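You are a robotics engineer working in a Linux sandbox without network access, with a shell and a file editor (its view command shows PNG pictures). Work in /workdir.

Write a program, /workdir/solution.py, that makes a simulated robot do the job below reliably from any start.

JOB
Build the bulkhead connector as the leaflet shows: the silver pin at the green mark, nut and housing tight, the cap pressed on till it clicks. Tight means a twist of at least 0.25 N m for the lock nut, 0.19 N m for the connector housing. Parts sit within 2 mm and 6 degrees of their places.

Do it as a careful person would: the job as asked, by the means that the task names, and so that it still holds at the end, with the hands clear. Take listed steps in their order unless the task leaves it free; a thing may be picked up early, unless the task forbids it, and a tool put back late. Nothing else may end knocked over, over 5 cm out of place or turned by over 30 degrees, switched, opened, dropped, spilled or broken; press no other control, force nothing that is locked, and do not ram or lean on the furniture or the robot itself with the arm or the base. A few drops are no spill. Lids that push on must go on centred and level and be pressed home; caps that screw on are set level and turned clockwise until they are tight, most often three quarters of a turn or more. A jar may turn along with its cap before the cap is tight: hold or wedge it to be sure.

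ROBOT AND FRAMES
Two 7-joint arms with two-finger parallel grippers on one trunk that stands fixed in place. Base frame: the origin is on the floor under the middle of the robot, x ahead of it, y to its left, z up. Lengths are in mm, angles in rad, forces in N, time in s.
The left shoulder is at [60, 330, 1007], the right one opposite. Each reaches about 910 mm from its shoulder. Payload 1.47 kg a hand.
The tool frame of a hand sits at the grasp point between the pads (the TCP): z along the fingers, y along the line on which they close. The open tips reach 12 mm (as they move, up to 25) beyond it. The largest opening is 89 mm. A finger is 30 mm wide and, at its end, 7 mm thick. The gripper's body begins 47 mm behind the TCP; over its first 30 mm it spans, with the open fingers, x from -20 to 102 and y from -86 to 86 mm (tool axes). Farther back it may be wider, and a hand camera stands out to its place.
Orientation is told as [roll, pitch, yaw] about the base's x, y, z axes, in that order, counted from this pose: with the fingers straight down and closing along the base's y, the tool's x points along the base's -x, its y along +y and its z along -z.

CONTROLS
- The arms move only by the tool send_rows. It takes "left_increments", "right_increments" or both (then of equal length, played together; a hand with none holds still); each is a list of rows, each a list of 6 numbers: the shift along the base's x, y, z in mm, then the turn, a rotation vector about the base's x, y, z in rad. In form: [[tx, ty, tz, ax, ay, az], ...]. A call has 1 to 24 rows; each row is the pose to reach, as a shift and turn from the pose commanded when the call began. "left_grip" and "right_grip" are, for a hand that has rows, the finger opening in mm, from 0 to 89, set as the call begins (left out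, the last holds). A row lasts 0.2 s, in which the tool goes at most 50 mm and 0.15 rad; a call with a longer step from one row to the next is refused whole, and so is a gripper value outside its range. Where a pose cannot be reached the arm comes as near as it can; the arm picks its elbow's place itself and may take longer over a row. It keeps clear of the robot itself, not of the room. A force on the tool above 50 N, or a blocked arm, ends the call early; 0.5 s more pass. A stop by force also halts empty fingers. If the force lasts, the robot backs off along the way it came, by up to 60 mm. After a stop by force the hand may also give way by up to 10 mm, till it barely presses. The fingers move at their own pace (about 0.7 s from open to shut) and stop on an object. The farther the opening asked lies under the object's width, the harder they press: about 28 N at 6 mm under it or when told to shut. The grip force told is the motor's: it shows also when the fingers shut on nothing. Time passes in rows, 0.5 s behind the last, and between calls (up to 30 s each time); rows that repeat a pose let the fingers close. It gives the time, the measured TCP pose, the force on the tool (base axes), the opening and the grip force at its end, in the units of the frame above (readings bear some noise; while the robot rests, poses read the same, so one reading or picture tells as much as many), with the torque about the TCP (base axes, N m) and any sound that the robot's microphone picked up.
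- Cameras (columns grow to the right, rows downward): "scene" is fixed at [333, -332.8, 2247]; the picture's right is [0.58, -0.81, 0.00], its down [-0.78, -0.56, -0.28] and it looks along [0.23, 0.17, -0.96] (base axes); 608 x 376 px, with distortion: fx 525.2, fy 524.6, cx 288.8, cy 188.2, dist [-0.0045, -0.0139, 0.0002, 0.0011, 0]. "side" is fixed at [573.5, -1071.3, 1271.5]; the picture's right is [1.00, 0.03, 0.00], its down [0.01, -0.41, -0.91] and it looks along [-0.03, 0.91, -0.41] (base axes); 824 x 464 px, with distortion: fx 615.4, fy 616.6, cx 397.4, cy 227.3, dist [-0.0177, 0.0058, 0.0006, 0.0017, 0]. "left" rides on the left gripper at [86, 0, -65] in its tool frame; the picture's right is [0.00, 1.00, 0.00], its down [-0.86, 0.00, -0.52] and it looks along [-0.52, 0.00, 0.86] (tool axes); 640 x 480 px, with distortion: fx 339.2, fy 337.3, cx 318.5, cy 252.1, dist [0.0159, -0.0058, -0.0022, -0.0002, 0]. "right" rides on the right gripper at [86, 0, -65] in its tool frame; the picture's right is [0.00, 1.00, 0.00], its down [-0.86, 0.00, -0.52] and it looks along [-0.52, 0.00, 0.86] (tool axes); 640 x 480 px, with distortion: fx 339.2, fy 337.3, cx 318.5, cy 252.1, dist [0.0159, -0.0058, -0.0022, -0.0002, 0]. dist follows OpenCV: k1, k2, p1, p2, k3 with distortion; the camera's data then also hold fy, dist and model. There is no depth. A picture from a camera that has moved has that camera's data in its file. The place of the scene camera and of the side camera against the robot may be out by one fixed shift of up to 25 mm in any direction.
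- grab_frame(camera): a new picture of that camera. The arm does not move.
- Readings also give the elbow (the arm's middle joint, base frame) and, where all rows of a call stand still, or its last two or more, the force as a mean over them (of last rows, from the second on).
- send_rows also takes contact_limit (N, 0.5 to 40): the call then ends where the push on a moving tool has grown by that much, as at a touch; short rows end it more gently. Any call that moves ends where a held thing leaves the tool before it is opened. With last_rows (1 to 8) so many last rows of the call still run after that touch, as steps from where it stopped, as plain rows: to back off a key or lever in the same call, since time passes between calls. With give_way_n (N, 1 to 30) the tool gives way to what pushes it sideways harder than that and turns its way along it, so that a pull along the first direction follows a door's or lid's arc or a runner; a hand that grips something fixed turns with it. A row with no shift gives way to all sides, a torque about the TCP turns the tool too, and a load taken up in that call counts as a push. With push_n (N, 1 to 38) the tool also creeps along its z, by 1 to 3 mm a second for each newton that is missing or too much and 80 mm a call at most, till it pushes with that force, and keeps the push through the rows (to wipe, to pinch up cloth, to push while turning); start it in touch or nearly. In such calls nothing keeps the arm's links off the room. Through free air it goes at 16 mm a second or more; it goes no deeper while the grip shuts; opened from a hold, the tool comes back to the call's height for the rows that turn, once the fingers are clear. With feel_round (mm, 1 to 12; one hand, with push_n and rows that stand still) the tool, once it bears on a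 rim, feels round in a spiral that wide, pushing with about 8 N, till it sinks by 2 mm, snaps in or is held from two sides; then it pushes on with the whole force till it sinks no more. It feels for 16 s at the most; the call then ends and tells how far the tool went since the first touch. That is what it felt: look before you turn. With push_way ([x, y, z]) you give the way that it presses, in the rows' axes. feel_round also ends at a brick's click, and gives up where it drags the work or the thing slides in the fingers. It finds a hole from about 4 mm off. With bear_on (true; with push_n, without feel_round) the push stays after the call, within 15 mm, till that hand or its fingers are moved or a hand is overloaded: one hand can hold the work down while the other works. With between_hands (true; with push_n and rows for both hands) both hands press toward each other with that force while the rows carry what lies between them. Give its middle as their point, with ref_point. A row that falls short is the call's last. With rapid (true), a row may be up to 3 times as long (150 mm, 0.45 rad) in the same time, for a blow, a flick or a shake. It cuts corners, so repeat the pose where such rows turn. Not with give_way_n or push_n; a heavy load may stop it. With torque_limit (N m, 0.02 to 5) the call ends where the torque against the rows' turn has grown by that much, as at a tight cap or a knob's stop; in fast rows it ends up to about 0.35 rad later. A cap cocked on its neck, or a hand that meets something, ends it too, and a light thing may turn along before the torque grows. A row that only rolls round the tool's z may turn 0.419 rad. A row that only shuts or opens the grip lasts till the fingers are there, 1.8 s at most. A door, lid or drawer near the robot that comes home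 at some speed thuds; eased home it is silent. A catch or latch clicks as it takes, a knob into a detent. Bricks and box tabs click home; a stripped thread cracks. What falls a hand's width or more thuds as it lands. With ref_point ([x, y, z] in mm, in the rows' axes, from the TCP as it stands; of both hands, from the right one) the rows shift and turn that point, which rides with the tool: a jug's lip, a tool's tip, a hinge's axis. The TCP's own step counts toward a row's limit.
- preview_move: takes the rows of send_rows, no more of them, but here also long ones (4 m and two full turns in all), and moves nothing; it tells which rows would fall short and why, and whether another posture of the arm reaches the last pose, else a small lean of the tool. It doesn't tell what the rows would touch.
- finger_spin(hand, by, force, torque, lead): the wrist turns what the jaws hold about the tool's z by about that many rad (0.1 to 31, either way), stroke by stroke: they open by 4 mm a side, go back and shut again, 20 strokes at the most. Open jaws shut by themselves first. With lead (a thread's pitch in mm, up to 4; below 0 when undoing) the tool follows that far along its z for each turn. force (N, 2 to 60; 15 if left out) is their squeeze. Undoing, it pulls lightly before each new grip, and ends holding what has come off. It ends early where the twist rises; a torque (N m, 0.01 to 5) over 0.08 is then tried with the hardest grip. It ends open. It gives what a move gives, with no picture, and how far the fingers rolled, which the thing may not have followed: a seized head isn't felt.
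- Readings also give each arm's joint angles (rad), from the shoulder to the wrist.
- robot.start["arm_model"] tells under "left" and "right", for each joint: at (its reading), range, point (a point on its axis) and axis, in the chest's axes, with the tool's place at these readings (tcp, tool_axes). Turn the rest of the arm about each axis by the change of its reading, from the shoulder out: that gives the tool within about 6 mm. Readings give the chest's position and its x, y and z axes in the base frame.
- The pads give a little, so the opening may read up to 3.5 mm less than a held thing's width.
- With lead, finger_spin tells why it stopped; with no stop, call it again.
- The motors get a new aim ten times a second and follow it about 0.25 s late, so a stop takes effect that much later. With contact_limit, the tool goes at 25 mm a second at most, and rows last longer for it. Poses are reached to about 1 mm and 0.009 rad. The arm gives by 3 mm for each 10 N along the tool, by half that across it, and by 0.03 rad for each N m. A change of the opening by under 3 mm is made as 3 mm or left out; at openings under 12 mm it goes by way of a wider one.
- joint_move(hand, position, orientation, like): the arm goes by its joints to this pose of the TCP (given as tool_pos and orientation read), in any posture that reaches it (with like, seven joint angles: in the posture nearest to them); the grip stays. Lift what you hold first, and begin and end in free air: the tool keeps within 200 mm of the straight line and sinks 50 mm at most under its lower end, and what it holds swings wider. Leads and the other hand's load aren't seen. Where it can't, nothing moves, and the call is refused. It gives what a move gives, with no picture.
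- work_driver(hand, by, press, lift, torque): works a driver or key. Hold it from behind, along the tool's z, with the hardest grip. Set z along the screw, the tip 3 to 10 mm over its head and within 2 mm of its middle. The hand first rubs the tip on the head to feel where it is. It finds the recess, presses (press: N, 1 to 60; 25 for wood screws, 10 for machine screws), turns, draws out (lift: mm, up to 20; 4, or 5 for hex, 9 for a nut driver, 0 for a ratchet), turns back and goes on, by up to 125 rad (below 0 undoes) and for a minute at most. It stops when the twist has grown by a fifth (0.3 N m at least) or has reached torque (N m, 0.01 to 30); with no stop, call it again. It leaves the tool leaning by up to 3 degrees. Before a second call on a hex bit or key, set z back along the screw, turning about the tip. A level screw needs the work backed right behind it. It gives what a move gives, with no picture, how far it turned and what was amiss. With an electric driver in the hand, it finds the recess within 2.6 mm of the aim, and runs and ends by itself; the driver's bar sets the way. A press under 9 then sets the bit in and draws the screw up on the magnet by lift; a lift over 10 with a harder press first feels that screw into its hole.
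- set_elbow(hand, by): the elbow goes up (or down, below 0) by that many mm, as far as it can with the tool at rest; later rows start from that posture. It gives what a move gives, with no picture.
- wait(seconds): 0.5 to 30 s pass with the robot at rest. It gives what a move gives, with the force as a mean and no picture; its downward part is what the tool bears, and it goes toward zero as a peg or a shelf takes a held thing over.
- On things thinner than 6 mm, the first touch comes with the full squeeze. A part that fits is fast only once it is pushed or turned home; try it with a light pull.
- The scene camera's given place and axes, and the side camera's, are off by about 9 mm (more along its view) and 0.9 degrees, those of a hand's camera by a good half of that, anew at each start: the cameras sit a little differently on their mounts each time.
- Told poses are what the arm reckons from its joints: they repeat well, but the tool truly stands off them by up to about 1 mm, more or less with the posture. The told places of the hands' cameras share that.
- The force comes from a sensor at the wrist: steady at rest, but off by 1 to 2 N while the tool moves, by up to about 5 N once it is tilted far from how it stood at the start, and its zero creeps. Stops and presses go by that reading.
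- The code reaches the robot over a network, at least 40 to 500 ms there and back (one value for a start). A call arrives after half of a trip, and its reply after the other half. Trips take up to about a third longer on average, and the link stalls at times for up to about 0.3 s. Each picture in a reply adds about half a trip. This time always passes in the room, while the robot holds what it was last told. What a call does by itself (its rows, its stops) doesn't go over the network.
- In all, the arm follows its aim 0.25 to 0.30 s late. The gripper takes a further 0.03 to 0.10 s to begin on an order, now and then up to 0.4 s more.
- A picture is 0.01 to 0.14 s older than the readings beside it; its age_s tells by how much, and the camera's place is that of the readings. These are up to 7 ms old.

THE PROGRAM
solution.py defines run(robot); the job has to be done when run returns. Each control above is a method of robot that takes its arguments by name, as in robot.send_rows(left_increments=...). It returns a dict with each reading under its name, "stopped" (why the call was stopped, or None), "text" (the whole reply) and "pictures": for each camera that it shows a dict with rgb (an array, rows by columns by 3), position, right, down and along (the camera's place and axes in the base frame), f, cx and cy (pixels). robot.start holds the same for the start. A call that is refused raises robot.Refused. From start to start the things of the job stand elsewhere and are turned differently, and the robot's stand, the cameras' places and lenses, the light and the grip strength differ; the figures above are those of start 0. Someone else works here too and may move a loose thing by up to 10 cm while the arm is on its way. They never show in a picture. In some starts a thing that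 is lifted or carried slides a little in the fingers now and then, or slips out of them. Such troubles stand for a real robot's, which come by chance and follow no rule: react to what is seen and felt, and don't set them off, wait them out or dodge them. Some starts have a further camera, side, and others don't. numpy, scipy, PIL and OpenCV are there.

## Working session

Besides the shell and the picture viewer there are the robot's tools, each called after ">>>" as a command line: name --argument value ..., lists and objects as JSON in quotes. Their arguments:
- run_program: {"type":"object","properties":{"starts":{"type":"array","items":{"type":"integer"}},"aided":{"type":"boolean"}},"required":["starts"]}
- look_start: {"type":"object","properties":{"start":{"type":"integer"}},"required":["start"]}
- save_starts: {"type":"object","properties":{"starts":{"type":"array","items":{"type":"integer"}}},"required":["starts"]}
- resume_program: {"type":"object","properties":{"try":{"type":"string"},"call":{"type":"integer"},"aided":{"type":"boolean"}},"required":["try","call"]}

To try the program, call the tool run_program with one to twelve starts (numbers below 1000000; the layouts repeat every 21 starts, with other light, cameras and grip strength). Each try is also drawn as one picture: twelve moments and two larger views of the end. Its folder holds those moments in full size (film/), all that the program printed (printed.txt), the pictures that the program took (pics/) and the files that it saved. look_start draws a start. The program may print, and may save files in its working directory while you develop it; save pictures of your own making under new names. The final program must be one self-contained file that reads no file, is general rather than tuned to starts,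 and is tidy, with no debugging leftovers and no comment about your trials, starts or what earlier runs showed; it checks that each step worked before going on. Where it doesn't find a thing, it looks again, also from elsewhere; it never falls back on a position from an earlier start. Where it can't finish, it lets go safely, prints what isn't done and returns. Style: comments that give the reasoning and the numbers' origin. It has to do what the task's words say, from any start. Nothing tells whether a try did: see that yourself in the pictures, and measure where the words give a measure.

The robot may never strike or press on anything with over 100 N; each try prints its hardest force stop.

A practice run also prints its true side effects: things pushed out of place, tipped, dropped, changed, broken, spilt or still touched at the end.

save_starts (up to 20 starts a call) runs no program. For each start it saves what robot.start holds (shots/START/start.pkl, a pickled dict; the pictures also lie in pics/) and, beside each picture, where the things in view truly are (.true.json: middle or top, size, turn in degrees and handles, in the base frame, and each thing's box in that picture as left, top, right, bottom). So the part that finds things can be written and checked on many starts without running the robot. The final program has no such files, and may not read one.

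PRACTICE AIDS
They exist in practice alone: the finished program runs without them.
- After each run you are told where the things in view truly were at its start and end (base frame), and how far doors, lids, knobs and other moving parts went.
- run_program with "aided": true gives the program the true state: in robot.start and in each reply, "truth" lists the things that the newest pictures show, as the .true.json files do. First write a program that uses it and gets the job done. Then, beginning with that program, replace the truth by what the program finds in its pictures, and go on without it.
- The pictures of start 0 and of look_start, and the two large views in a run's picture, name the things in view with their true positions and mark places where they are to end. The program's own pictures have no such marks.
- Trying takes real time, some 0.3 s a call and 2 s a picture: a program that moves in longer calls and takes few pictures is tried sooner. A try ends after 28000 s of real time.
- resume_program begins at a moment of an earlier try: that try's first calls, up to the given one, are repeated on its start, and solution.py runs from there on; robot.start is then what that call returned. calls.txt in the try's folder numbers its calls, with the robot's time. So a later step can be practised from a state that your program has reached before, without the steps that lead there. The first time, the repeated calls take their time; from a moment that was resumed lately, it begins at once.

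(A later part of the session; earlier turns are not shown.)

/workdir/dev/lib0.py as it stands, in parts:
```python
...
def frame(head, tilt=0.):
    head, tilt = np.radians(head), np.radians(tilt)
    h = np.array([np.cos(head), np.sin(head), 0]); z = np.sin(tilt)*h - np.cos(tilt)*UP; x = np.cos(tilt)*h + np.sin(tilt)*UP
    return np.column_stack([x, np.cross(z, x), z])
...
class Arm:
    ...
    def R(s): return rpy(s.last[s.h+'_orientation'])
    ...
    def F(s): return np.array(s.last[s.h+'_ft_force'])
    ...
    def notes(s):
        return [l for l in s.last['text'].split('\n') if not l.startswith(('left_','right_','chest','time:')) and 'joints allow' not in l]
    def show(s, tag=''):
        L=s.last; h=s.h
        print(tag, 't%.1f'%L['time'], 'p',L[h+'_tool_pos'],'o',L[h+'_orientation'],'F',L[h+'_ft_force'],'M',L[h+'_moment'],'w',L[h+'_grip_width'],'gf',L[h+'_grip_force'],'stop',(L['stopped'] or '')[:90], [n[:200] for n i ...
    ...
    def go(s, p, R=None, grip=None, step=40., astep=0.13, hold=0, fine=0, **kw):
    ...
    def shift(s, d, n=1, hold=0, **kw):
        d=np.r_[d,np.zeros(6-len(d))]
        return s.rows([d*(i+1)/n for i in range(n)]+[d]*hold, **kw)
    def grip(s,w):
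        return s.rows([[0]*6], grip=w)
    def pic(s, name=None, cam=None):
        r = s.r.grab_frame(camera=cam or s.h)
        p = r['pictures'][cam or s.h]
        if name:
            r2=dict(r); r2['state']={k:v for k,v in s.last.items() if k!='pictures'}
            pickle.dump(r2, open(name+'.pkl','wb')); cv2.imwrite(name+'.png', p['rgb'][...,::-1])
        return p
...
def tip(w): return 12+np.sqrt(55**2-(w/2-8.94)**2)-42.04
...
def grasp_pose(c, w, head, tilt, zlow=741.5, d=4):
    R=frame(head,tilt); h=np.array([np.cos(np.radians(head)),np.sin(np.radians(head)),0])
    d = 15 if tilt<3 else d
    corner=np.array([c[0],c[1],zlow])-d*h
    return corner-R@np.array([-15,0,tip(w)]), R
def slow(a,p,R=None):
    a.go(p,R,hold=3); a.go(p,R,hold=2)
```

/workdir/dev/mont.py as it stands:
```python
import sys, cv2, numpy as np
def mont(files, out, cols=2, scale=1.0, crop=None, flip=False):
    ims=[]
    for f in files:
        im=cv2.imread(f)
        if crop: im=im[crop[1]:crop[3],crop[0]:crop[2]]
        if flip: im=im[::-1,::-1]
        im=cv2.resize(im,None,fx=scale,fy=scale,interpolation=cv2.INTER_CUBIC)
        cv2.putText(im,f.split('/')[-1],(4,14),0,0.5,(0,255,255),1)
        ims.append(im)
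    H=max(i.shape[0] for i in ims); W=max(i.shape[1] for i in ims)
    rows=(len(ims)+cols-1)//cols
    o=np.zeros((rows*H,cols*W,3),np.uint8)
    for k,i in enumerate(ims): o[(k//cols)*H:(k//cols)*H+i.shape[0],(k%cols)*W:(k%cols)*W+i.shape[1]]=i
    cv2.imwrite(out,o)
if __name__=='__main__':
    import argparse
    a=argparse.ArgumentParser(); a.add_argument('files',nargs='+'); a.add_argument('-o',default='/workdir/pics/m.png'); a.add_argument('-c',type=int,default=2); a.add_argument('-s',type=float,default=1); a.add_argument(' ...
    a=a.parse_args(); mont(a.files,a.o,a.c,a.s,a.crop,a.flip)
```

```bash
cd /workdir/runs/017_start0; cut -c1-200 printed.txt; tail -1 calls.txt; python ../../dev/mont.py hside.png h0.png h1.png h3.png h4.png h5.png -c 3 -s 1
```

```text
   TRUTH connector housing [805.0, -127.0, 770.0] [56.0, 56.0, 60.0] yaw -54.0 tilt 0 [740.0, 800.0] {}
NOTE t596.2 p [807.2, -126.6, 911.1] o [0.005, 0.323, -2.88] F [-0.8, 0.2, 0.8] M [-0.04, -0.07, -0.02] w 78.1 gf 0.0 stop  ['stops so far: 1, the hardest at 68 N']
NOTE t597.2 p [806.6, -126.6, 840.7] o [0.005, 0.325, -2.88] F [-0.2, 0.0, 0.7] M [-0.02, 0.0, -0.01] w 78.1 gf 0.0 stop  ['stops so far: 1, the hardest at 68 N']
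NOTE t599.2 p [806.5, -126.6, 779.1] o [0.005, 0.323, -2.88] F [-0.6, -0.2, 0.4] M [0.0, -0.06, 0.0] w 77.6 gf 0.0 stop  ['stops so far: 1, the hardest at 68 N']
NOTE t600.4 p [806.1, -126.6, 780.3] o [0.005, 0.323, -2.88] F [-0.5, 0.2, 0.3] M [-0.04, -0.05, -0.01] w 78.1 gf 0.0 stop  ['stops so far: 1, the hardest at 68 N']
grip t601.7 p [806.1, -126.7, 780.3] o [0.005, 0.323, -2.88] F [-0.6, -0.1, 0.5] M [0.01, -0.04, 0.0] w 56.0 gf 27.8 stop  ['stops so far: 1, the hardest at 68 N']
   TRUTH connector housing [805.0, -127.0, 770.0] [56.0, 56.0, 60.0] yaw -54.0 tilt 0 [740.0, 800.0] {}
NOTE t603.6 p [806.4, -126.1, 890.6] o [0.005, 0.324, -2.88] F [-0.5, -0.3, 0.6] M [0.0, 0.0, 0.01] w 56.0 gf 27.9 stop  ['stops so far: 1, the hardest at 68 N']
   TRUTH connector housing [805.0, -127.0, 881.0] [56.0, 56.0, 60.0] yaw -54.0 tilt 0 [851.0, 911.0] {}
NOTE t606.0 p [666.5, 0.9, 879.3] o [0.003, 0.312, -2.878] F [-0.4, -0.2, -0.7] M [0.0, -0.03, 0.01] w 56.0 gf 28.0 stop  ['stops so far: 1, the hardest at 68 N']
NOTE t607.2 p [666.3, 0.6, 880.4] o [0.0, 0.321, -2.88] F [-0.5, 0.0, -0.5] M [-0.02, -0.05, 0.0] w 56.0 gf 27.7 stop  ['stops so far: 1, the hardest at 68 N']
over t607.2 p [666.3, 0.6, 880.4] o [0.0, 0.321, -2.88] F [-0.5, 0.0, -0.5] M [-0.02, -0.05, 0.0] w 56.0 gf 27.7 stop  ['stops so far: 1, the hardest at 68 N']
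   TRUTH connector housing [665.0, 0.0, 870.0] [56.0, 56.0, 60.0] yaw -54.0 tilt 0 [840.0, 900.0] {}
down t612.1 p [666.8, 0.5, 824.5] o [0.002, 0.321, -2.878] F [0.0, 0.5, 0.6] M [-0.07, -0.04, 0.0] w 56.0 gf 28.1 stop stopped in row 21 (right hand): the force on the tool changed by as much as was a
   TRUTH upper insert [665.0, 0.0, 811.0] [41.0, 41.0, 14.0] yaw 30.0 tilt 0 [804.0, 818.0] {}
   TRUTH connector housing [665.0, 0.0, 814.0] [56.0, 56.0, 60.0] yaw -54.0 tilt 0 [784.0, 844.0] {}
   TRUTH connector housing [665.0, 0.0, 814.0] [56.0, 56.0, 60.0] yaw -54.0 tilt 0 [784.0, 844.0] {}
NOTE t614.5 p [665.8, 0.3, 893.4] o [-0.005, 0.316, -2.882] F [-0.3, -0.2, 0.0] M [0.0, -0.01, 0.01] w 74.9 gf 0.0 stop  ['stops so far: 1, the hardest at 68 N']
NOTE t618.4 p [665.8, 0.1, 817.8] o [0.0, 0.0, -1.22] F [-0.7, 0.1, 0.4] M [-0.03, -0.1, 0.01] w 75.2 gf 0.0 stop  ['stops so far: 1, the hardest at 68 N']
NOTE t619.6 p [665.2, 1.1, 816.7] o [0.0, 0.0, -1.22] F [-0.6, 0.2, 0.5] M [-0.05, -0.09, 0.0] w 75.2 gf 0.1 stop  ['stops so far: 1, the hardest at 68 N']
grip t620.6 p [665.0, 1.0, 816.8] o [0.0, 0.0, -1.22] F [-1.2, -0.4, 0.9] M [-0.01, -0.04, 0.0] w 55.7 gf 27.3 stop  ['stops so far: 1, the hardest at 68 N']
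t0 t623.3 p [665.2, 0.7, 816.5] o [0.0, 0.0, -2.222] F [-0.5, -0.2, 0.7] M [0.03, -0.09, 0.02] w 55.7 gf 27.7 stop  ['stops so far: 1, the hardest at 68 N']
t1 t625.9 p [665.2, 0.3, 816.3] o [0.0, 0.0, 3.063] F [0.1, -1.1, 0.7] M [0.0, -0.05, 0.01] w 55.7 gf 27.9 stop  ['stops so far: 1, the hardest at 68 N']
t2 t628.5 p [664.7, 0.1, 816.1] o [0.0, 0.0, 2.065] F [-1.0, -0.3, 0.5] M [-0.05, -0.1, 0.03] w 55.7 gf 27.7 stop  ['stops so far: 1, the hardest at 68 N']
   TRUTH connector housing [665.0, 1.0, 813.0] [56.0, 56.0, 60.0] yaw 135.0 tilt 0 [783.0, 843.0] {}
NOTE t632.5 p [664.8, 0.4, 816.0] o [0.004, 0.004, -2.799] F [-0.5, 0.2, 0.5] M [-0.03, -0.06, 0.0] w 70.1 gf 0.0 stop  ['stops so far: 1, the hardest at 68 N']
NOTE t636.4 p [665.2, 0.9, 816.2] o [0.0, -0.005, -1.222] F [-0.6, 0.1, 0.7] M [-0.03, -0.09, 0.01] w 70.1 gf 0.0 stop  ['stops so far: 1, the hardest at 68 N']
NOTE t637.6 p [664.8, 0.2, 816.9] o [-0.002, 0.002, -1.221] F [-0.3, 0.2, 0.8] M [-0.05, -0.04, 0.01] w 70.1 gf 0.1 stop  ['stops so far: 1, the hardest at 68 N']
grip t638.6 p [664.7, 0.3, 816.9] o [-0.002, 0.002, -1.221] F [-0.4, 0.2, 1.0] M [-0.05, -0.04, 0.0] w 56.0 gf 28.0 stop  ['stops so far: 1, the hardest at 68 N']
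t0 t641.3 p [664.9, 0.2, 816.6] o [-0.002, 0.001, -2.217] F [-0.8, 0.0, 0.4] M [-0.03, -0.05, -0.01] w 56.0 gf 27.0 stop  ['stops so far: 1, the hardest at 68 N']
t1 t643.9 p [664.6, 0.7, 816.1] o [-0.002, 0.002, 3.067] F [-1.5, 1.3, 0.7] M [-0.05, -0.09, 0.03] w 56.0 gf 27.6 stop  ['stops so far: 1, the hardest at 68 N']
t2 t646.6 p [665.0, 0.8, 815.7] o [-0.002, 0.002, 2.061] F [-0.9, 1.0, 0.6] M [-0.09, -0.05, 0.03] w 56.0 gf 27.7 stop  ['stops so far: 1, the hardest at 68 N']
   TRUTH connector housing [665.0, 0.0, 812.0] [56.0, 56.0, 60.0] yaw -37.0 tilt 0 [782.0, 842.0] {}
NOTE t650.6 p [664.7, 0.9, 815.5] o [0.002, 0.002, -2.791] F [-0.7, 0.4, 0.7] M [-0.07, -0.11, 0.01] w 70.1 gf 0.0 stop  ['stops so far: 1, the hardest at 68 N']
NOTE t654.4 p [665.1, -0.1, 816.9] o [0.002, -0.003, -1.223] F [-0.4, 0.2, 0.7] M [-0.03, -0.06, 0.01] w 70.1 gf 0.1 stop  ['stops so far: 1, the hardest at 68 N']
NOTE t655.8 p [664.9, 0.1, 817.0] o [0.0, 0.003, -1.224] F [-1.1, 0.7, 1.0] M [-0.08, -0.15, 0.01] w 70.1 gf 0.1 stop  ['stops so far: 1, the hardest at 68 N']
grip t657.0 p [664.8, 0.4, 816.9] o [0.0, 0.005, -1.224] F [-0.1, 0.0, 0.6] M [0.0, -0.12, 0.0] w 55.7 gf 27.9 stop  ['stops so far: 1, the hardest at 68 N']
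t0 t659.6 p [665.2, 0.6, 816.4] o [0.0, 0.005, -2.222] F [-0.4, 0.1, 0.6] M [0.0, -0.08, 0.02] w 55.7 gf 27.4 stop  ['stops so far: 1, the hardest at 68 N']
t1 t662.3 p [665.3, 0.4, 816.1] o [0.0, 0.004, 3.066] F [-0.4, 0.8, 0.7] M [-0.11, -0.08, 0.0] w 55.7 gf 27.7 stop  ['stops so far: 1, the hardest at 68 N']
t2 t664.9 p [664.8, 0.2, 815.8] o [0.0, 0.003, 2.065] F [-1.3, -0.1, 0.6] M [-0.03, -0.12, 0.02] w 55.7 gf 28.3 stop  ['stops so far: 1, the hardest at 68 N']
   TRUTH connector housing [665.0, 0.0, 812.0] [56.0, 56.0, 60.0] yaw 151.0 tilt 0 [782.0, 842.0] {}
NOTE t668.9 p [664.7, 1.1, 815.5] o [0.0, 0.0, -2.792] F [-0.3, 0.4, 0.6] M [-0.07, -0.02, 0.02] w 70.1 gf 0.1 stop  ['stops so far: 1, the hardest at 68 N']
NOTE t672.8 p [665.5, -0.1, 816.5] o [0.0, -0.001, -1.227] F [-0.7, 0.1, 0.5] M [-0.03, -0.1, 0.01] w 70.1 gf 0.0 stop  ['stops so far: 1, the hardest at 68 N']
NOTE t674.0 p [665.4, -0.1, 816.6] o [0.0, -0.002, -1.219] F [-0.4, 0.2, 0.7] M [-0.04, -0.05, 0.01] w 70.1 gf 0.1 stop  ['stops so far: 1, the hardest at 68 N']
grip t675.0 p [665.2, -0.1, 817.1] o [-0.002, -0.002, -1.219] F [-0.5, 0.0, 0.8] M [-0.04, -0.04, 0.01] w 56.0 gf 28.0 stop  ['stops so far: 1, the hardest at 68 N']
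t0 t677.7 p [664.5, -0.2, 817.0] o [-0.002, -0.002, -2.218] F [-1.1, 0.4, 0.6] M [-0.08, -0.05, 0.0] w 56.0 gf 28.3 stop  ['stops so far: 1, the hardest at 68 N']
t1 t680.3 p [664.3, 0.3, 816.7] o [-0.002, -0.002, 3.066] F [-2.5, 1.2, 0.7] M [-0.06, -0.12, 0.04] w 56.0 gf 27.5 stop  ['stops so far: 1, the hardest at 68 N']
t2 t683.0 p [664.8, 0.5, 816.2] o [-0.003, -0.005, 2.061] F [-2.1, 2.2, 0.4] M [-0.03, -0.07, 0.04] w 56.0 gf 27.5 stop  ['stops so far: 1, the hardest at 68 N']
   TRUTH connector housing [665.0, 0.0, 811.0] [56.0, 56.0, 60.0] yaw -21.0 tilt 0 [781.0, 841.0] {}
NOTE t686.9 p [664.6, 0.5, 816.0] o [-0.002, 0.005, -2.784] F [-0.6, -0.2, 1.1] M [0.02, -0.1, 0.01] w 70.1 gf 0.1 stop  ['stops so far: 1, the hardest at 68 N']
NOTE t690.8 p [665.3, 0.1, 816.6] o [0.003, 0.003, -1.229] F [-0.5, 0.3, 0.7] M [-0.06, -0.07, -0.01] w 70.1 gf 0.0 stop  ['stops so far: 1, the hardest at 68 N']
NOTE t692.0 p [665.1, 0.3, 816.4] o [-0.002, -0.007, -1.22] F [-0.4, 0.1, 0.6] M [-0.02, -0.06, 0.01] w 70.1 gf 0.1 stop  ['stops so far: 1, the hardest at 68 N']
grip t693.3 p [665.1, 0.3, 816.6] o [-0.003, -0.007, -1.22] F [0.0, 0.6, 0.9] M [-0.07, -0.01, 0.0] w 56.0 gf 27.7 stop  ['stops so far: 1, the hardest at 68 N']
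t0 t695.9 p [665.2, 0.3, 816.2] o [-0.004, -0.007, -2.218] F [-0.1, -0.1, 0.8] M [-0.02, -0.05, 0.03] w 56.0 gf 28.2 stop  ['stops so far: 1, the hardest at 68 N']
t1 t698.5 p [665.1, 0.2, 815.9] o [-0.003, -0.007, 3.065] F [-0.6, 0.0, 0.5] M [0.0, -0.08, 0.01] w 56.0 gf 27.7 stop  ['stops so far: 1, the hardest at 68 N']
t2 t701.2 p [665.0, 0.2, 815.8] o [-0.002, -0.007, 2.065] F [-0.5, 0.4, 0.6] M [-0.04, -0.08, 0.03] w 56.0 gf 28.2 stop  ['stops so far: 1, the hardest at 68 N']
   TRUTH connector housing [665.0, 0.0, 810.0] [56.0, 56.0, 60.0] yaw 167.0 tilt 0 [780.0, 840.0] {}
NOTE t705.2 p [665.0, 0.7, 816.1] o [0.0, 0.004, -2.791] F [-0.8, 0.2, 0.9] M [-0.04, -0.12, 0.0] w 70.1 gf 0.1 stop  ['stops so far: 1, the hardest at 68 N']
NOTE t709.0 p [665.0, -0.5, 816.2] o [0.004, 0.002, -1.229] F [-0.5, -0.1, 0.7] M [-0.01, -0.06, 0.01] w 70.1 gf 0.0 stop  ['stops so far: 1, the hardest at 68 N']
NOTE t710.3 p [665.5, 0.5, 816.8] o [-0.005, -0.002, -1.22] F [-0.6, 0.0, 0.7] M [-0.02, -0.09, 0.0] w 70.1 gf 0.1 stop  ['stops so far: 1, the hardest at 68 N']
grip t711.3 p [665.1, 0.5, 816.8] o [-0.007, -0.001, -1.22] F [-2.1, -0.6, 1.5] M [-0.04, -0.08, 0.01] w 55.7 gf 27.1 stop  ['stops so far: 1, the hardest at 68 N']
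t0 t713.9 p [665.4, 0.3, 816.5] o [-0.005, -0.002, -2.218] F [-0.5, 0.3, 0.6] M [-0.02, -0.11, 0.03] w 55.7 gf 26.9 stop  ['stops so far: 1, the hardest at 68 N']
t1 t716.7 p [665.0, 0.4, 815.8] o [-0.005, -0.002, 3.065] F [-0.5, -0.5, 0.6] M [0.02, -0.11, 0.01] w 55.7 gf 27.0 stop  ['stops so far: 1, the hardest at 68 N']
t2 t719.3 p [664.8, 0.3, 815.5] o [-0.005, 0.0, 2.065] F [0.6, -2.2, 0.4] M [0.02, -0.13, 0.05] w 55.7 gf 27.7 stop  ['stops so far: 1, the hardest at 68 N']
   TRUTH connector housing [665.0, 0.0, 809.0] [56.0, 56.0, 60.0] yaw -4.0 tilt 0 [779.0, 839.0] {}
NOTE t723.3 p [665.2, 0.5, 815.5] o [0.004, 0.0, -2.787] F [-0.6, -0.1, 0.6] M [0.0, -0.09, 0.01] w 70.1 gf 0.0 stop  ['stops so far: 1, the hardest at 68 N']
NOTE t727.2 p [665.0, 1.0, 816.8] o [-0.002, -0.005, -1.231] F [-0.5, 0.3, 0.6] M [-0.06, -0.07, 0.01] w 70.1 gf 0.0 stop  ['stops so far: 1, the hardest at 68 N']
NOTE t728.4 p [665.1, 0.9, 816.8] o [-0.004, 0.002, -1.222] F [-0.9, 0.3, 0.5] M [-0.05, -0.14, 0.01] w 70.1 gf 0.0 stop  ['stops so far: 1, the hardest at 68 N']
grip t729.4 p [665.0, 0.9, 817.1] o [-0.002, 0.002, -1.222] F [-1.3, -0.3, 1.1] M [-0.02, -0.11, 0.01] w 56.0 gf 28.0 stop  ['stops so far: 1, the hardest at 68 N']
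t0 t731.5 p [665.1, 0.7, 816.9] o [-0.002, 0.002, -1.796] F [-1.2, 0.3, 0.9] M [-0.03, -0.11, -0.17] w 56.0 gf 28.0 stop stopped in row 8 (right hand): the torque grew by the amount asked; the command
   TRUTH connector housing [665.0, 0.0, 808.0] [56.0, 56.0, 60.0] yaw -37.0 tilt 0 [778.0, 838.0] {}
u0 t733.2 p [665.0, 0.7, 816.9] o [-0.002, 0.002, -1.806] F [-1.0, -0.1, 0.8] M [0.0, -0.14, 0.07] w 56.0 gf 28.1 stop  ['stops so far: 1, the hardest at 68 N']
u1 t734.9 p [665.1, 0.7, 816.9] o [-0.002, 0.002, -1.824] F [-0.6, 0.0, 0.8] M [-0.03, -0.1, 0.1] w 56.0 gf 27.9 stop  ['stops so far: 1, the hardest at 68 N']
u2 t736.5 p [665.1, 0.7, 816.9] o [-0.001, 0.002, -1.845] F [-0.5, -0.2, 0.5] M [-0.01, -0.1, 0.21] w 56.0 gf 28.4 stop  ['stops so far: 1, the hardest at 68 N']
   TRUTH connector housing [665.0, 0.0, 808.0] [56.0, 56.0, 60.0] yaw -40.0 tilt 0 [778.0, 838.0] {}
u3 t738.3 p [665.1, 0.7, 816.9] o [-0.002, 0.002, -1.864] F [-0.5, -0.1, 0.6] M [-0.04, -0.1, 0.25] w 56.0 gf 27.9 stop  ['stops so far: 1, the hardest at 68 N']
u4 t739.9 p [665.1, 0.7, 816.8] o [-0.002, 0.002, -1.884] F [-0.3, -0.1, 0.6] M [-0.04, -0.07, 0.24] w 56.0 gf 27.9 stop  ['stops so far: 1, the hardest at 68 N']
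u5 t741.5 p [665.1, 0.7, 816.8] o [-0.002, 0.002, -1.901] F [-0.3, 0.0, 0.7] M [-0.05, -0.07, 0.27] w 56.0 gf 28.0 stop  ['stops so far: 1, the hardest at 68 N']
   TRUTH connector housing [665.0, 0.0, 808.0] [56.0, 56.0, 60.0] yaw -43.0 tilt 0 [778.0, 838.0] {}
u6 t743.3 p [665.1, 0.7, 816.8] o [-0.002, 0.002, -1.92] F [-0.3, -0.2, 0.7] M [-0.01, -0.07, 0.27] w 56.0 gf 28.0 stop  ['stops so far: 1, the hardest at 68 N']
u7 t745.0 p [665.1, 0.7, 816.8] o [-0.002, 0.002, -1.939] F [-0.4, 0.1, 0.8] M [-0.06, -0.07, 0.3] w 56.0 gf 27.9 stop  ['stops so far: 1, the hardest at 68 N']
u8 t746.6 p [665.1, 0.7, 816.8] o [-0.002, 0.002, -1.957] F [-0.6, -0.1, 1.0] M [0.0, -0.1, 0.3] w 56.0 gf 28.2 stop  ['stops so far: 1, the hardest at 68 N']
   TRUTH connector housing [665.0, 0.0, 808.0] [56.0, 56.0, 60.0] yaw -46.0 tilt 0 [778.0, 838.0] {}
u9 t748.4 p [665.1, 0.7, 816.8] o [-0.002, 0.002, -1.976] F [-0.6, -0.1, 0.8] M [-0.01, -0.09, 0.32] w 56.0 gf 27.7 stop  ['stops so far: 1, the hardest at 68 N']
u10 t750.0 p [665.1, 0.7, 816.8] o [-0.002, 0.002, -2.0] F [-0.5, 0.1, 0.8] M [-0.04, -0.09, 0.36] w 56.0 gf 28.3 stop  ['stops so far: 1, the hardest at 68 N']
u11 t751.6 p [665.1, 0.7, 816.8] o [-0.002, 0.002, -2.016] F [-0.6, 0.1, 0.7] M [-0.04, -0.1, 0.34] w 56.0 gf 27.9 stop  ['stops so far: 1, the hardest at 68 N']
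   TRUTH connector housing [665.0, 0.0, 808.0] [56.0, 56.0, 60.0] yaw -50.0 tilt 0 [778.0, 838.0] {}
u12 t753.4 p [665.1, 0.7, 816.8] o [-0.002, 0.002, -2.041] F [-0.7, 0.0, 0.7] M [-0.03, -0.12, 0.36] w 56.0 gf 27.6 stop  ['stops so far: 1, the hardest at 68 N']
u13 t755.0 p [665.1, 0.7, 816.8] o [-0.002, 0.002, -2.056] F [-0.5, 0.0, 0.9] M [-0.04, -0.08, 0.33] w 56.0 gf 28.0 stop  ['stops so far: 1, the hardest at 68 N']
468 755.0 s send_rows
```

View /workdir/pics/m.png

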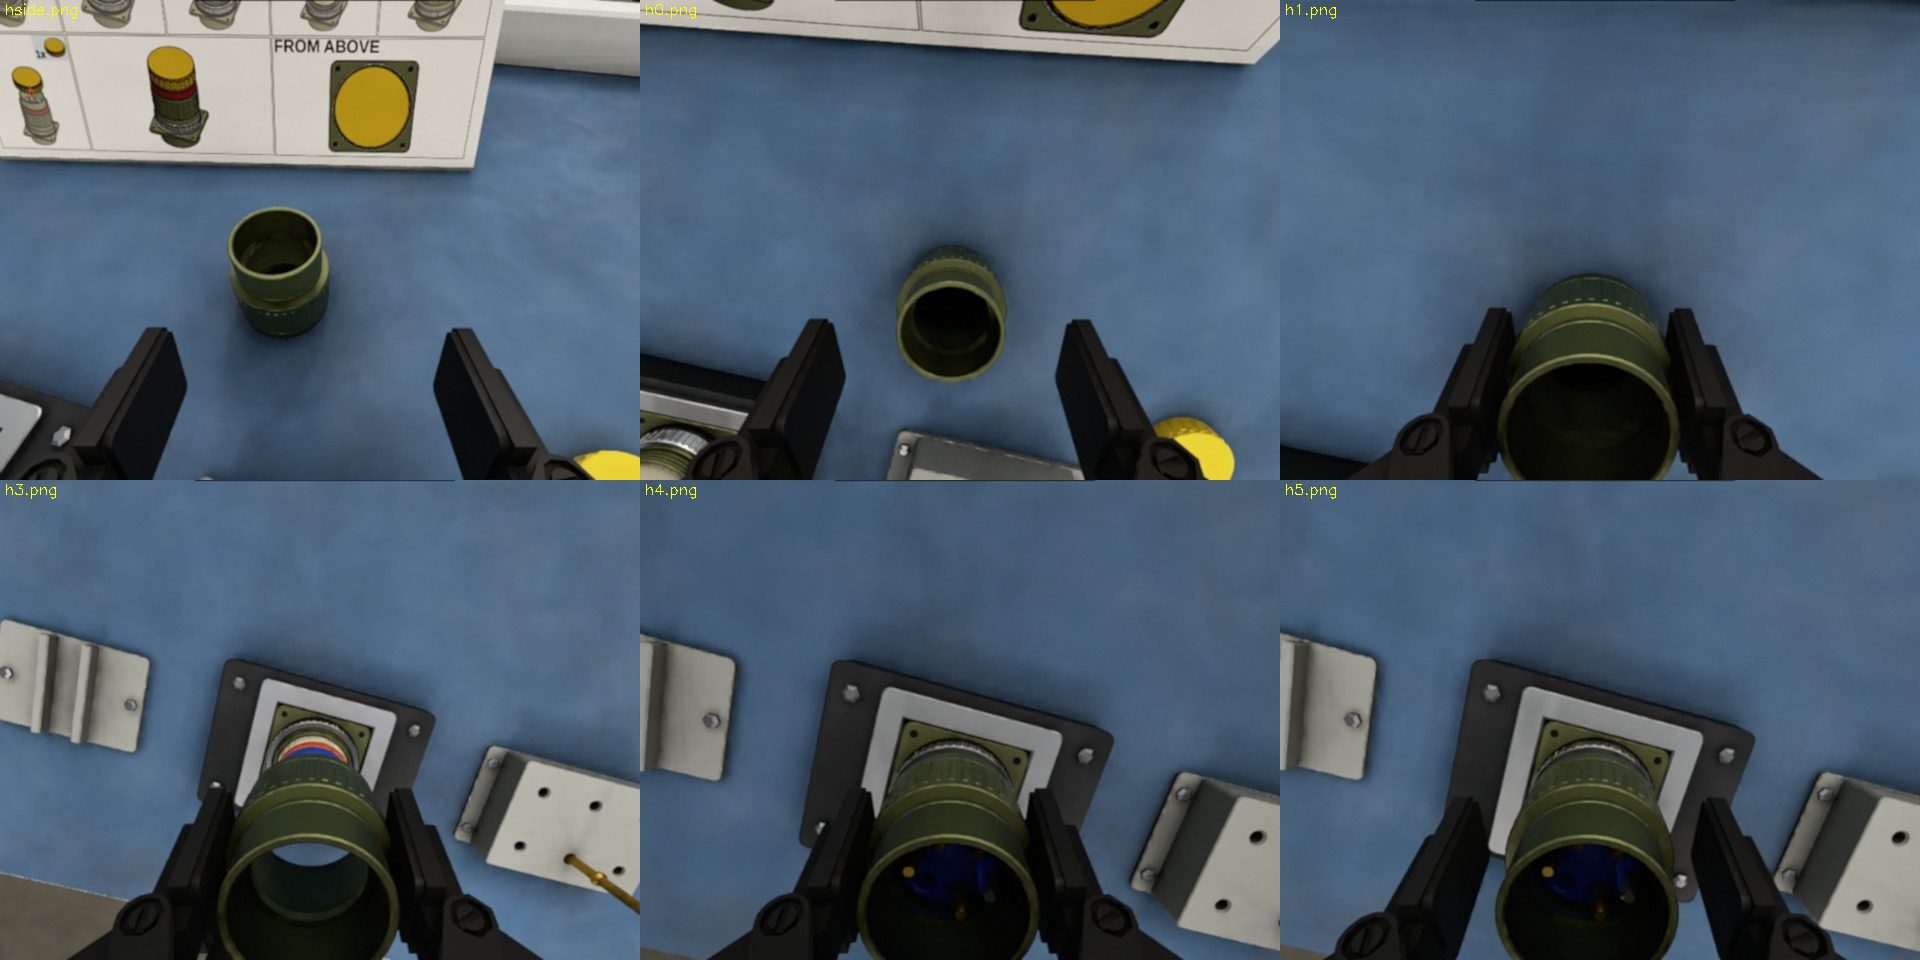

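```bash
cd /workdir; sed -i "s/and 'joints allow' not in l\]/and 'joints allow' not in l and not l.startswith('stops so far')]/" dev/lib0.py; cat > dev/ex15.py <<'EOF'
def run(robot):
    L = Arm(robot,'left'); R=Arm(robot,'right'); L.last=R.last=robot.wait(seconds=.5)
    R.grip(75); R.go(R.p+[0,0,90]); R.go(R.p,frame(0,15))
    for name,c,w,head,tilt in (('coding',[763,-415,740],55,-7,15),('cap',[731,-304,740],55,2,15)):
        p,Rg=grasp_pose(c,w,head,tilt)
        R.go(p+[0,0,130],Rg,grip=75); R.go(p+[0,0,30]); R.pic(name+'0',name); slow(R,p); R.grip(50); R.show('grip'); R.pic(name+'1',name)
        off=R.R.T@(np.array(c)-R.p)
        R.go(R.p+[0,0,120],step=25); R.pic(name+'2',name)
        R2=frame(20,tilt)
        slow(R,np.array([665,0.3,844])-R2@off,R2); R.show('over'); R.pic(name+'3',name)
        R.shift([0,0,-48],24,contact_limit=4); R.show('down'); R.pic(name+'4',name)
        R.grip(70); R.pic(name+'5',name); R.go(R.p+[0,0,70]); R.pic(name+'6',name)
    slow(R,[665,0.3,860+tip(0)],frame(20,0)); R.grip(0)
    R.shift([0,0,-20],10,contact_limit=3); R.show('touch'); R.pic(None,'cap')
    for i in range(14):
        R.shift([0,0,-1],1,2); R.show('p%d'%i); R.pic(None,'cap') if i%2 else 0
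        if R.F[2]>36: break
    R.go(R.p+[0,0,50]); R.pic('end','cap','coding','housing')
EOF
cat dev/lib0.py dev/ex15.py > solution.py
```

```text
(no output)
```

>>> resume_program --try "017_start0" --call 468 --aided true

```text
start 0: the program ran to its end; ended at 832 s after 68 calls; force stops 1, the hardest at 68 N; side effects: none; picture: runs/018_start0/film.png
truly, at the start (base frame, mm): flange gasket middle [665.0, 170.0, 756.0], turned -90.0 degrees; lower insert middle [575.0, -86.0, 755.0], turned -26.0 degrees; earth pin middle [685.0, -185.0, 787.0], turned -90.0 degrees; contact pin middle [685.0, -221.0, 785.0], turned -90.0 degrees; contact pin middle [645.0, -149.0, 785.0], turned -90.0 degrees; contact pin middle [645.0, -185.0, 785.0], turned -90.0 degrees; contact pin middle [645.0, -221.0, 785.0], turned -90.0 degrees; contact pin middle [685.0, -149.0, 785.0], turned -90.0 degrees; seal disc middle [792.0, 49.0, 744.0], turned -162.0 degrees; upper insert middle [577.0, 45.0, 747.0], turned 46.0 degrees; coding ring middle [763.0, -415.0, 745.0], turned -46.0 degrees; lock nut middle [762.0, 369.0, 745.0], turned 20.0 degrees; connector housing middle [805.0, -127.0, 770.0], turned -54.0 degrees; dust cap middle [731.0, -304.0, 747.0], turned 42.0 degrees; connector shell middle [665.0, 0.0, 763.0], turned -90.0 degrees
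truly, at the end (base frame, mm): flange gasket middle [665.0, 0.0, 766.0], turned -91.0 degrees; lower insert middle [666.0, 0.0, 779.0], turned -91.0 degrees; earth pin middle [665.0, -12.0, 790.0], turned -92.0 degrees; contact pin middle [676.0, -6.0, 788.0], turned -91.0 degrees; contact pin middle [676.0, 6.0, 788.0], turned -90.0 degrees; contact pin middle [646.0, -185.0, 786.0], turned -90.0 degrees; contact pin middle [654.0, -6.0, 788.0], turned -91.0 degrees; contact pin middle [666.0, 13.0, 788.0], turned -90.0 degrees; seal disc middle [666.0, 0.0, 800.0], turned -150.0 degrees; upper insert middle [665.0, 0.0, 811.0], turned 29.0 degrees; coding ring middle [666.0, 0.0, 819.0], turned -20.0 degrees; lock nut middle [665.0, 0.0, 772.0], turned 9.0 degrees; connector housing middle [665.0, 0.0, 808.0], turned -52.0 degrees; dust cap middle [665.0, 0.0, 835.0], turned 60.0 degrees; connector shell middle [665.0, 0.0, 763.0], turned -91.0 degrees; connector leaflet middle [1015.0, -19.0, 873.0], turned -78.0 degrees
 o [0.002, -0.004, -2.792] F [-1.3, -0.1, 4.5] M [-0.05, -0.09, 0.0] w 0.0 gf 22.0 stop  []
   TRUTH dust cap [665.0, 1.0, 836.0] [55.0, 55.0, 15.0] yaw 60.0 tilt 0 [829.0, 844.0] {}
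p2 t816.7 p [665.0, 0.9, 867.9] o [0.002, 0.0, -2.791] F [0.2, 0.9, 5.6] M [-0.07, -0.09, 0.01] w 0.0 gf 22.1 stop  []
p3 t817.9 p [665.3, 1.0, 867.9] o [0.002, -0.002, -2.792] F [-1.4, -0.2, 6.9] M [-0.1, -0.02, 0.01] w 0.0 gf 22.1 stop  []
   TRUTH dust cap [665.0, 1.0, 836.0] [55.0, 55.0, 15.0] yaw 60.0 tilt 0 [829.0, 844.0] {}
p4 t819.3 p [665.2, 0.9, 867.8] o [0.002, 0.0, -2.792] F [-0.4, 0.5, 7.8] M [-0.09, -0.04, 0.01] w 0.0 gf 22.3 stop  []
p5 t820.5 p [665.4, 1.0, 867.8] o [0.002, -0.002, -2.792] F [-3.1, -1.2, 9.3] M [-0.11, -0.01, 0.0] w 0.0 gf 22.0 stop  []
   TRUTH dust cap [665.0, 1.0, 836.0] [55.0, 55.0, 15.0] yaw 60.0 tilt 0 [828.0, 844.0] {}
p6 t821.9 p [665.3, 0.9, 867.8] o [0.002, 0.0, -2.792] F [-1.9, -0.4, 10.3] M [-0.09, -0.04, 0.01] w 0.0 gf 22.0 stop  []
p7 t823.1 p [665.3, 0.9, 867.7] o [0.002, 0.002, -2.792] F [-2.2, -0.4, 11.5] M [-0.13, 0.0, 0.01] w 0.0 gf 22.5 stop  []
   TRUTH dust cap [665.0, 1.0, 836.0] [55.0, 55.0, 15.0] yaw 60.0 tilt 0 [828.0, 844.0] {}
p8 t824.5 p [665.4, 0.9, 867.7] o [0.002, 0.002, -2.792] F [-3.0, -0.8, 12.7] M [-0.14, -0.01, 0.01] w 0.0 gf 21.8 stop  []
p9 t825.7 p [665.2, 0.5, 866.7] o [0.002, 0.0, -2.792] F [-3.9, -1.6, 13.1] M [-0.1, 0.04, 0.01] w 0.0 gf 22.3 stop  ['heard: snap']
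   TRUTH dust cap [665.0, 0.0, 835.0] [55.0, 55.0, 15.0] yaw 60.0 tilt 0 [828.0, 843.0] {}
p10 t827.1 p [665.3, 0.5, 866.7] o [0.002, -0.002, -2.792] F [-5.8, -2.8, 14.4] M [-0.13, 0.07, 0.02] w 0.0 gf 21.7 stop  []
p11 t828.4 p [665.3, 0.6, 866.7] o [0.002, -0.002, -2.791] F [-6.6, -3.3, 15.8] M [-0.14, 0.1, 0.02] w 0.0 gf 21.7 stop  []
   TRUTH dust cap [665.0, 0.0, 835.0] [55.0, 55.0, 15.0] yaw 60.0 tilt 0 [827.0, 843.0] {}
p12 t829.7 p [665.4, 0.6, 866.6] o [0.002, -0.002, -2.791] F [-7.3, -3.6, 17.0] M [-0.15, 0.1, 0.04] w 0.0 gf 21.7 stop  []
p13 t831.0 p [665.4, 0.6, 866.6] o [0.002, -0.002, -2.791] F [-7.8, -4.2, 18.2] M [-0.13, 0.14, 0.05] w 0.0 gf 21.5 stop  []
   TRUTH dust cap [665.0, 0.0, 835.0] [55.0, 55.0, 15.0] yaw 60.0 tilt 0 [827.0, 843.0] {}
   TRUTH coding ring [666.0, 0.0, 819.0] [55.0, 55.0, 10.0] yaw -20.0 tilt 0 [814.0, 824.0] {}
   TRUTH connector housing [665.0, 0.0, 808.0] [56.0, 56.0, 60.0] yaw -52.0 tilt 0 [778.0, 838.0] {}
   TRUTH dust cap [665.0, 0.0, 835.0] [55.0, 55.0, 15.0] yaw 60.0 tilt 0 [828.0, 843.0] {}
```

```bash
cd /workdir/runs/018_start0; cut -c1-220 printed.txt; tail -1 calls.txt; python ../../dev/mont.py coding1.png coding3.png coding6.png cap1.png cap3.png cap6.png -c 3 -s 0.8
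```

```text
   TRUTH coding ring [763.0, -415.0, 745.0] [55.0, 55.0, 10.0] yaw -46.0 tilt 0 [740.0, 750.0] {}
grip t771.1 p [768.4, -415.9, 766.4] o [0.003, 0.263, 3.031] F [-0.7, 0.3, 1.0] M [-0.05, -0.06, 0.0] w 55.2 gf 17.1 stop  []
   TRUTH coding ring [763.0, -416.0, 745.0] [55.0, 55.0, 10.0] yaw -46.0 tilt 0 [740.0, 750.0] {}
   TRUTH coding ring [763.0, -415.0, 865.0] [55.0, 55.0, 10.0] yaw -46.0 tilt 0 [860.0, 870.0] {}
over t777.7 p [670.5, 2.3, 870.2] o [0.0, 0.265, -2.794] F [-0.6, 0.0, 0.8] M [-0.03, -0.05, 0.0] w 55.2 gf 16.8 stop  []
   TRUTH coding ring [666.0, 0.0, 849.0] [55.0, 55.0, 10.0] yaw -20.0 tilt 0 [844.0, 854.0] {}
down t781.8 p [670.1, 2.1, 840.6] o [0.002, 0.265, -2.793] F [-0.5, 0.3, 1.3] M [-0.05, -0.07, 0.0] w 55.2 gf 16.6 stop stopped in row 17 (right hand): the force on the tool changed by as much as was asked; the []
   TRUTH coding ring [666.0, 0.0, 819.0] [55.0, 55.0, 10.0] yaw -20.0 tilt 0 [814.0, 825.0] {}
   TRUTH coding ring [666.0, 0.0, 819.0] [55.0, 55.0, 10.0] yaw -20.0 tilt 0 [814.0, 824.0] {}
   TRUTH coding ring [666.0, 0.0, 819.0] [55.0, 55.0, 10.0] yaw -20.0 tilt 0 [814.0, 824.0] {}
   TRUTH dust cap [731.0, -304.0, 747.0] [55.0, 55.0, 15.0] yaw 42.0 tilt 0 [740.0, 755.0] {}
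grip t794.0 p [735.6, -303.4, 765.4] o [0.002, 0.264, -3.103] F [-0.5, 0.2, 1.0] M [-0.05, -0.03, -0.01] w 54.7 gf 16.6 stop  []
   TRUTH dust cap [731.0, -304.0, 748.0] [55.0, 55.0, 15.0] yaw 42.0 tilt 0 [740.0, 755.0] {}
   TRUTH dust cap [731.0, -304.0, 868.0] [55.0, 55.0, 15.0] yaw 42.0 tilt 0 [860.0, 875.0] {}
over t800.0 p [668.6, 2.5, 869.3] o [-0.002, 0.26, -2.796] F [-0.6, -0.1, 0.9] M [-0.02, -0.04, 0.0] w 54.7 gf 16.7 stop  []
   TRUTH dust cap [665.0, 1.0, 851.0] [55.0, 55.0, 15.0] yaw 60.0 tilt 0 [844.0, 859.0] {}
down t802.8 p [669.2, 2.3, 854.3] o [-0.002, 0.26, -2.796] F [-0.8, -0.1, 1.7] M [-0.04, -0.07, 0.0] w 54.7 gf 16.7 stop stopped in row 11 (right hand): the force on the tool changed by as much as was asked; the []
   TRUTH dust cap [665.0, 1.0, 836.0] [55.0, 55.0, 15.0] yaw 60.0 tilt 0 [829.0, 844.0] {}
   TRUTH dust cap [665.0, 1.0, 836.0] [55.0, 55.0, 15.0] yaw 60.0 tilt 0 [829.0, 844.0] {}
   TRUTH dust cap [665.0, 1.0, 836.0] [55.0, 55.0, 15.0] yaw 60.0 tilt 0 [829.0, 844.0] {}
touch t812.7 p [665.1, 0.9, 868.1] o [0.002, -0.005, -2.792] F [-0.6, 0.2, 1.7] M [-0.06, -0.07, 0.01] w 0.0 gf 22.1 stop stopped in row 10 (right hand): the force on the tool changed by as much as was asked; the []
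   TRUTH dust cap [665.0, 1.0, 836.0] [55.0, 55.0, 15.0] yaw 60.0 tilt 0 [829.0, 844.0] {}
p0 t814.1 p [665.2, 1.0, 868.0] o [0.002, -0.004, -2.792] F [-0.4, 0.3, 3.0] M [-0.03, -0.11, 0.01] w 0.0 gf 21.9 stop  []
p1 t815.3 p [665.3, 1.0, 867.9] o [0.002, -0.004, -2.792] F [-1.3, -0.1, 4.5] M [-0.05, -0.09, 0.0] w 0.0 gf 22.0 stop  []
   TRUTH dust cap [665.0, 1.0, 836.0] [55.0, 55.0, 15.0] yaw 60.0 tilt 0 [829.0, 844.0] {}
p2 t816.7 p [665.0, 0.9, 867.9] o [0.002, 0.0, -2.791] F [0.2, 0.9, 5.6] M [-0.07, -0.09, 0.01] w 0.0 gf 22.1 stop  []
p3 t817.9 p [665.3, 1.0, 867.9] o [0.002, -0.002, -2.792] F [-1.4, -0.2, 6.9] M [-0.1, -0.02, 0.01] w 0.0 gf 22.1 stop  []
   TRUTH dust cap [665.0, 1.0, 836.0] [55.0, 55.0, 15.0] yaw 60.0 tilt 0 [829.0, 844.0] {}
p4 t819.3 p [665.2, 0.9, 867.8] o [0.002, 0.0, -2.792] F [-0.4, 0.5, 7.8] M [-0.09, -0.04, 0.01] w 0.0 gf 22.3 stop  []
p5 t820.5 p [665.4, 1.0, 867.8] o [0.002, -0.002, -2.792] F [-3.1, -1.2, 9.3] M [-0.11, -0.01, 0.0] w 0.0 gf 22.0 stop  []
   TRUTH dust cap [665.0, 1.0, 836.0] [55.0, 55.0, 15.0] yaw 60.0 tilt 0 [828.0, 844.0] {}
p6 t821.9 p [665.3, 0.9, 867.8] o [0.002, 0.0, -2.792] F [-1.9, -0.4, 10.3] M [-0.09, -0.04, 0.01] w 0.0 gf 22.0 stop  []
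p7 t823.1 p [665.3, 0.9, 867.7] o [0.002, 0.002, -2.792] F [-2.2, -0.4, 11.5] M [-0.13, 0.0, 0.01] w 0.0 gf 22.5 stop  []
   TRUTH dust cap [665.0, 1.0, 836.0] [55.0, 55.0, 15.0] yaw 60.0 tilt 0 [828.0, 844.0] {}
p8 t824.5 p [665.4, 0.9, 867.7] o [0.002, 0.002, -2.792] F [-3.0, -0.8, 12.7] M [-0.14, -0.01, 0.01] w 0.0 gf 21.8 stop  []
p9 t825.7 p [665.2, 0.5, 866.7] o [0.002, 0.0, -2.792] F [-3.9, -1.6, 13.1] M [-0.1, 0.04, 0.01] w 0.0 gf 22.3 stop  ['heard: snap']
   TRUTH dust cap [665.0, 0.0, 835.0] [55.0, 55.0, 15.0] yaw 60.0 tilt 0 [828.0, 843.0] {}
p10 t827.1 p [665.3, 0.5, 866.7] o [0.002, -0.002, -2.792] F [-5.8, -2.8, 14.4] M [-0.13, 0.07, 0.02] w 0.0 gf 21.7 stop  []
p11 t828.4 p [665.3, 0.6, 866.7] o [0.002, -0.002, -2.791] F [-6.6, -3.3, 15.8] M [-0.14, 0.1, 0.02] w 0.0 gf 21.7 stop  []
   TRUTH dust cap [665.0, 0.0, 835.0] [55.0, 55.0, 15.0] yaw 60.0 tilt 0 [827.0, 843.0] {}
p12 t829.7 p [665.4, 0.6, 866.6] o [0.002, -0.002, -2.791] F [-7.3, -3.6, 17.0] M [-0.15, 0.1, 0.04] w 0.0 gf 21.7 stop  []
p13 t831.0 p [665.4, 0.6, 866.6] o [0.002, -0.002, -2.791] F [-7.8, -4.2, 18.2] M [-0.13, 0.14, 0.05] w 0.0 gf 21.5 stop  []
   TRUTH dust cap [665.0, 0.0, 835.0] [55.0, 55.0, 15.0] yaw 60.0 tilt 0 [827.0, 843.0] {}
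   TRUTH coding ring [666.0, 0.0, 819.0] [55.0, 55.0, 10.0] yaw -20.0 tilt 0 [814.0, 824.0] {}
   TRUTH connector housing [665.0, 0.0, 808.0] [56.0, 56.0, 60.0] yaw -52.0 tilt 0 [778.0, 838.0] {}
   TRUTH dust cap [665.0, 0.0, 835.0] [55.0, 55.0, 15.0] yaw 60.0 tilt 0 [828.0, 843.0] {}
536 832.3 s grab_frame
```

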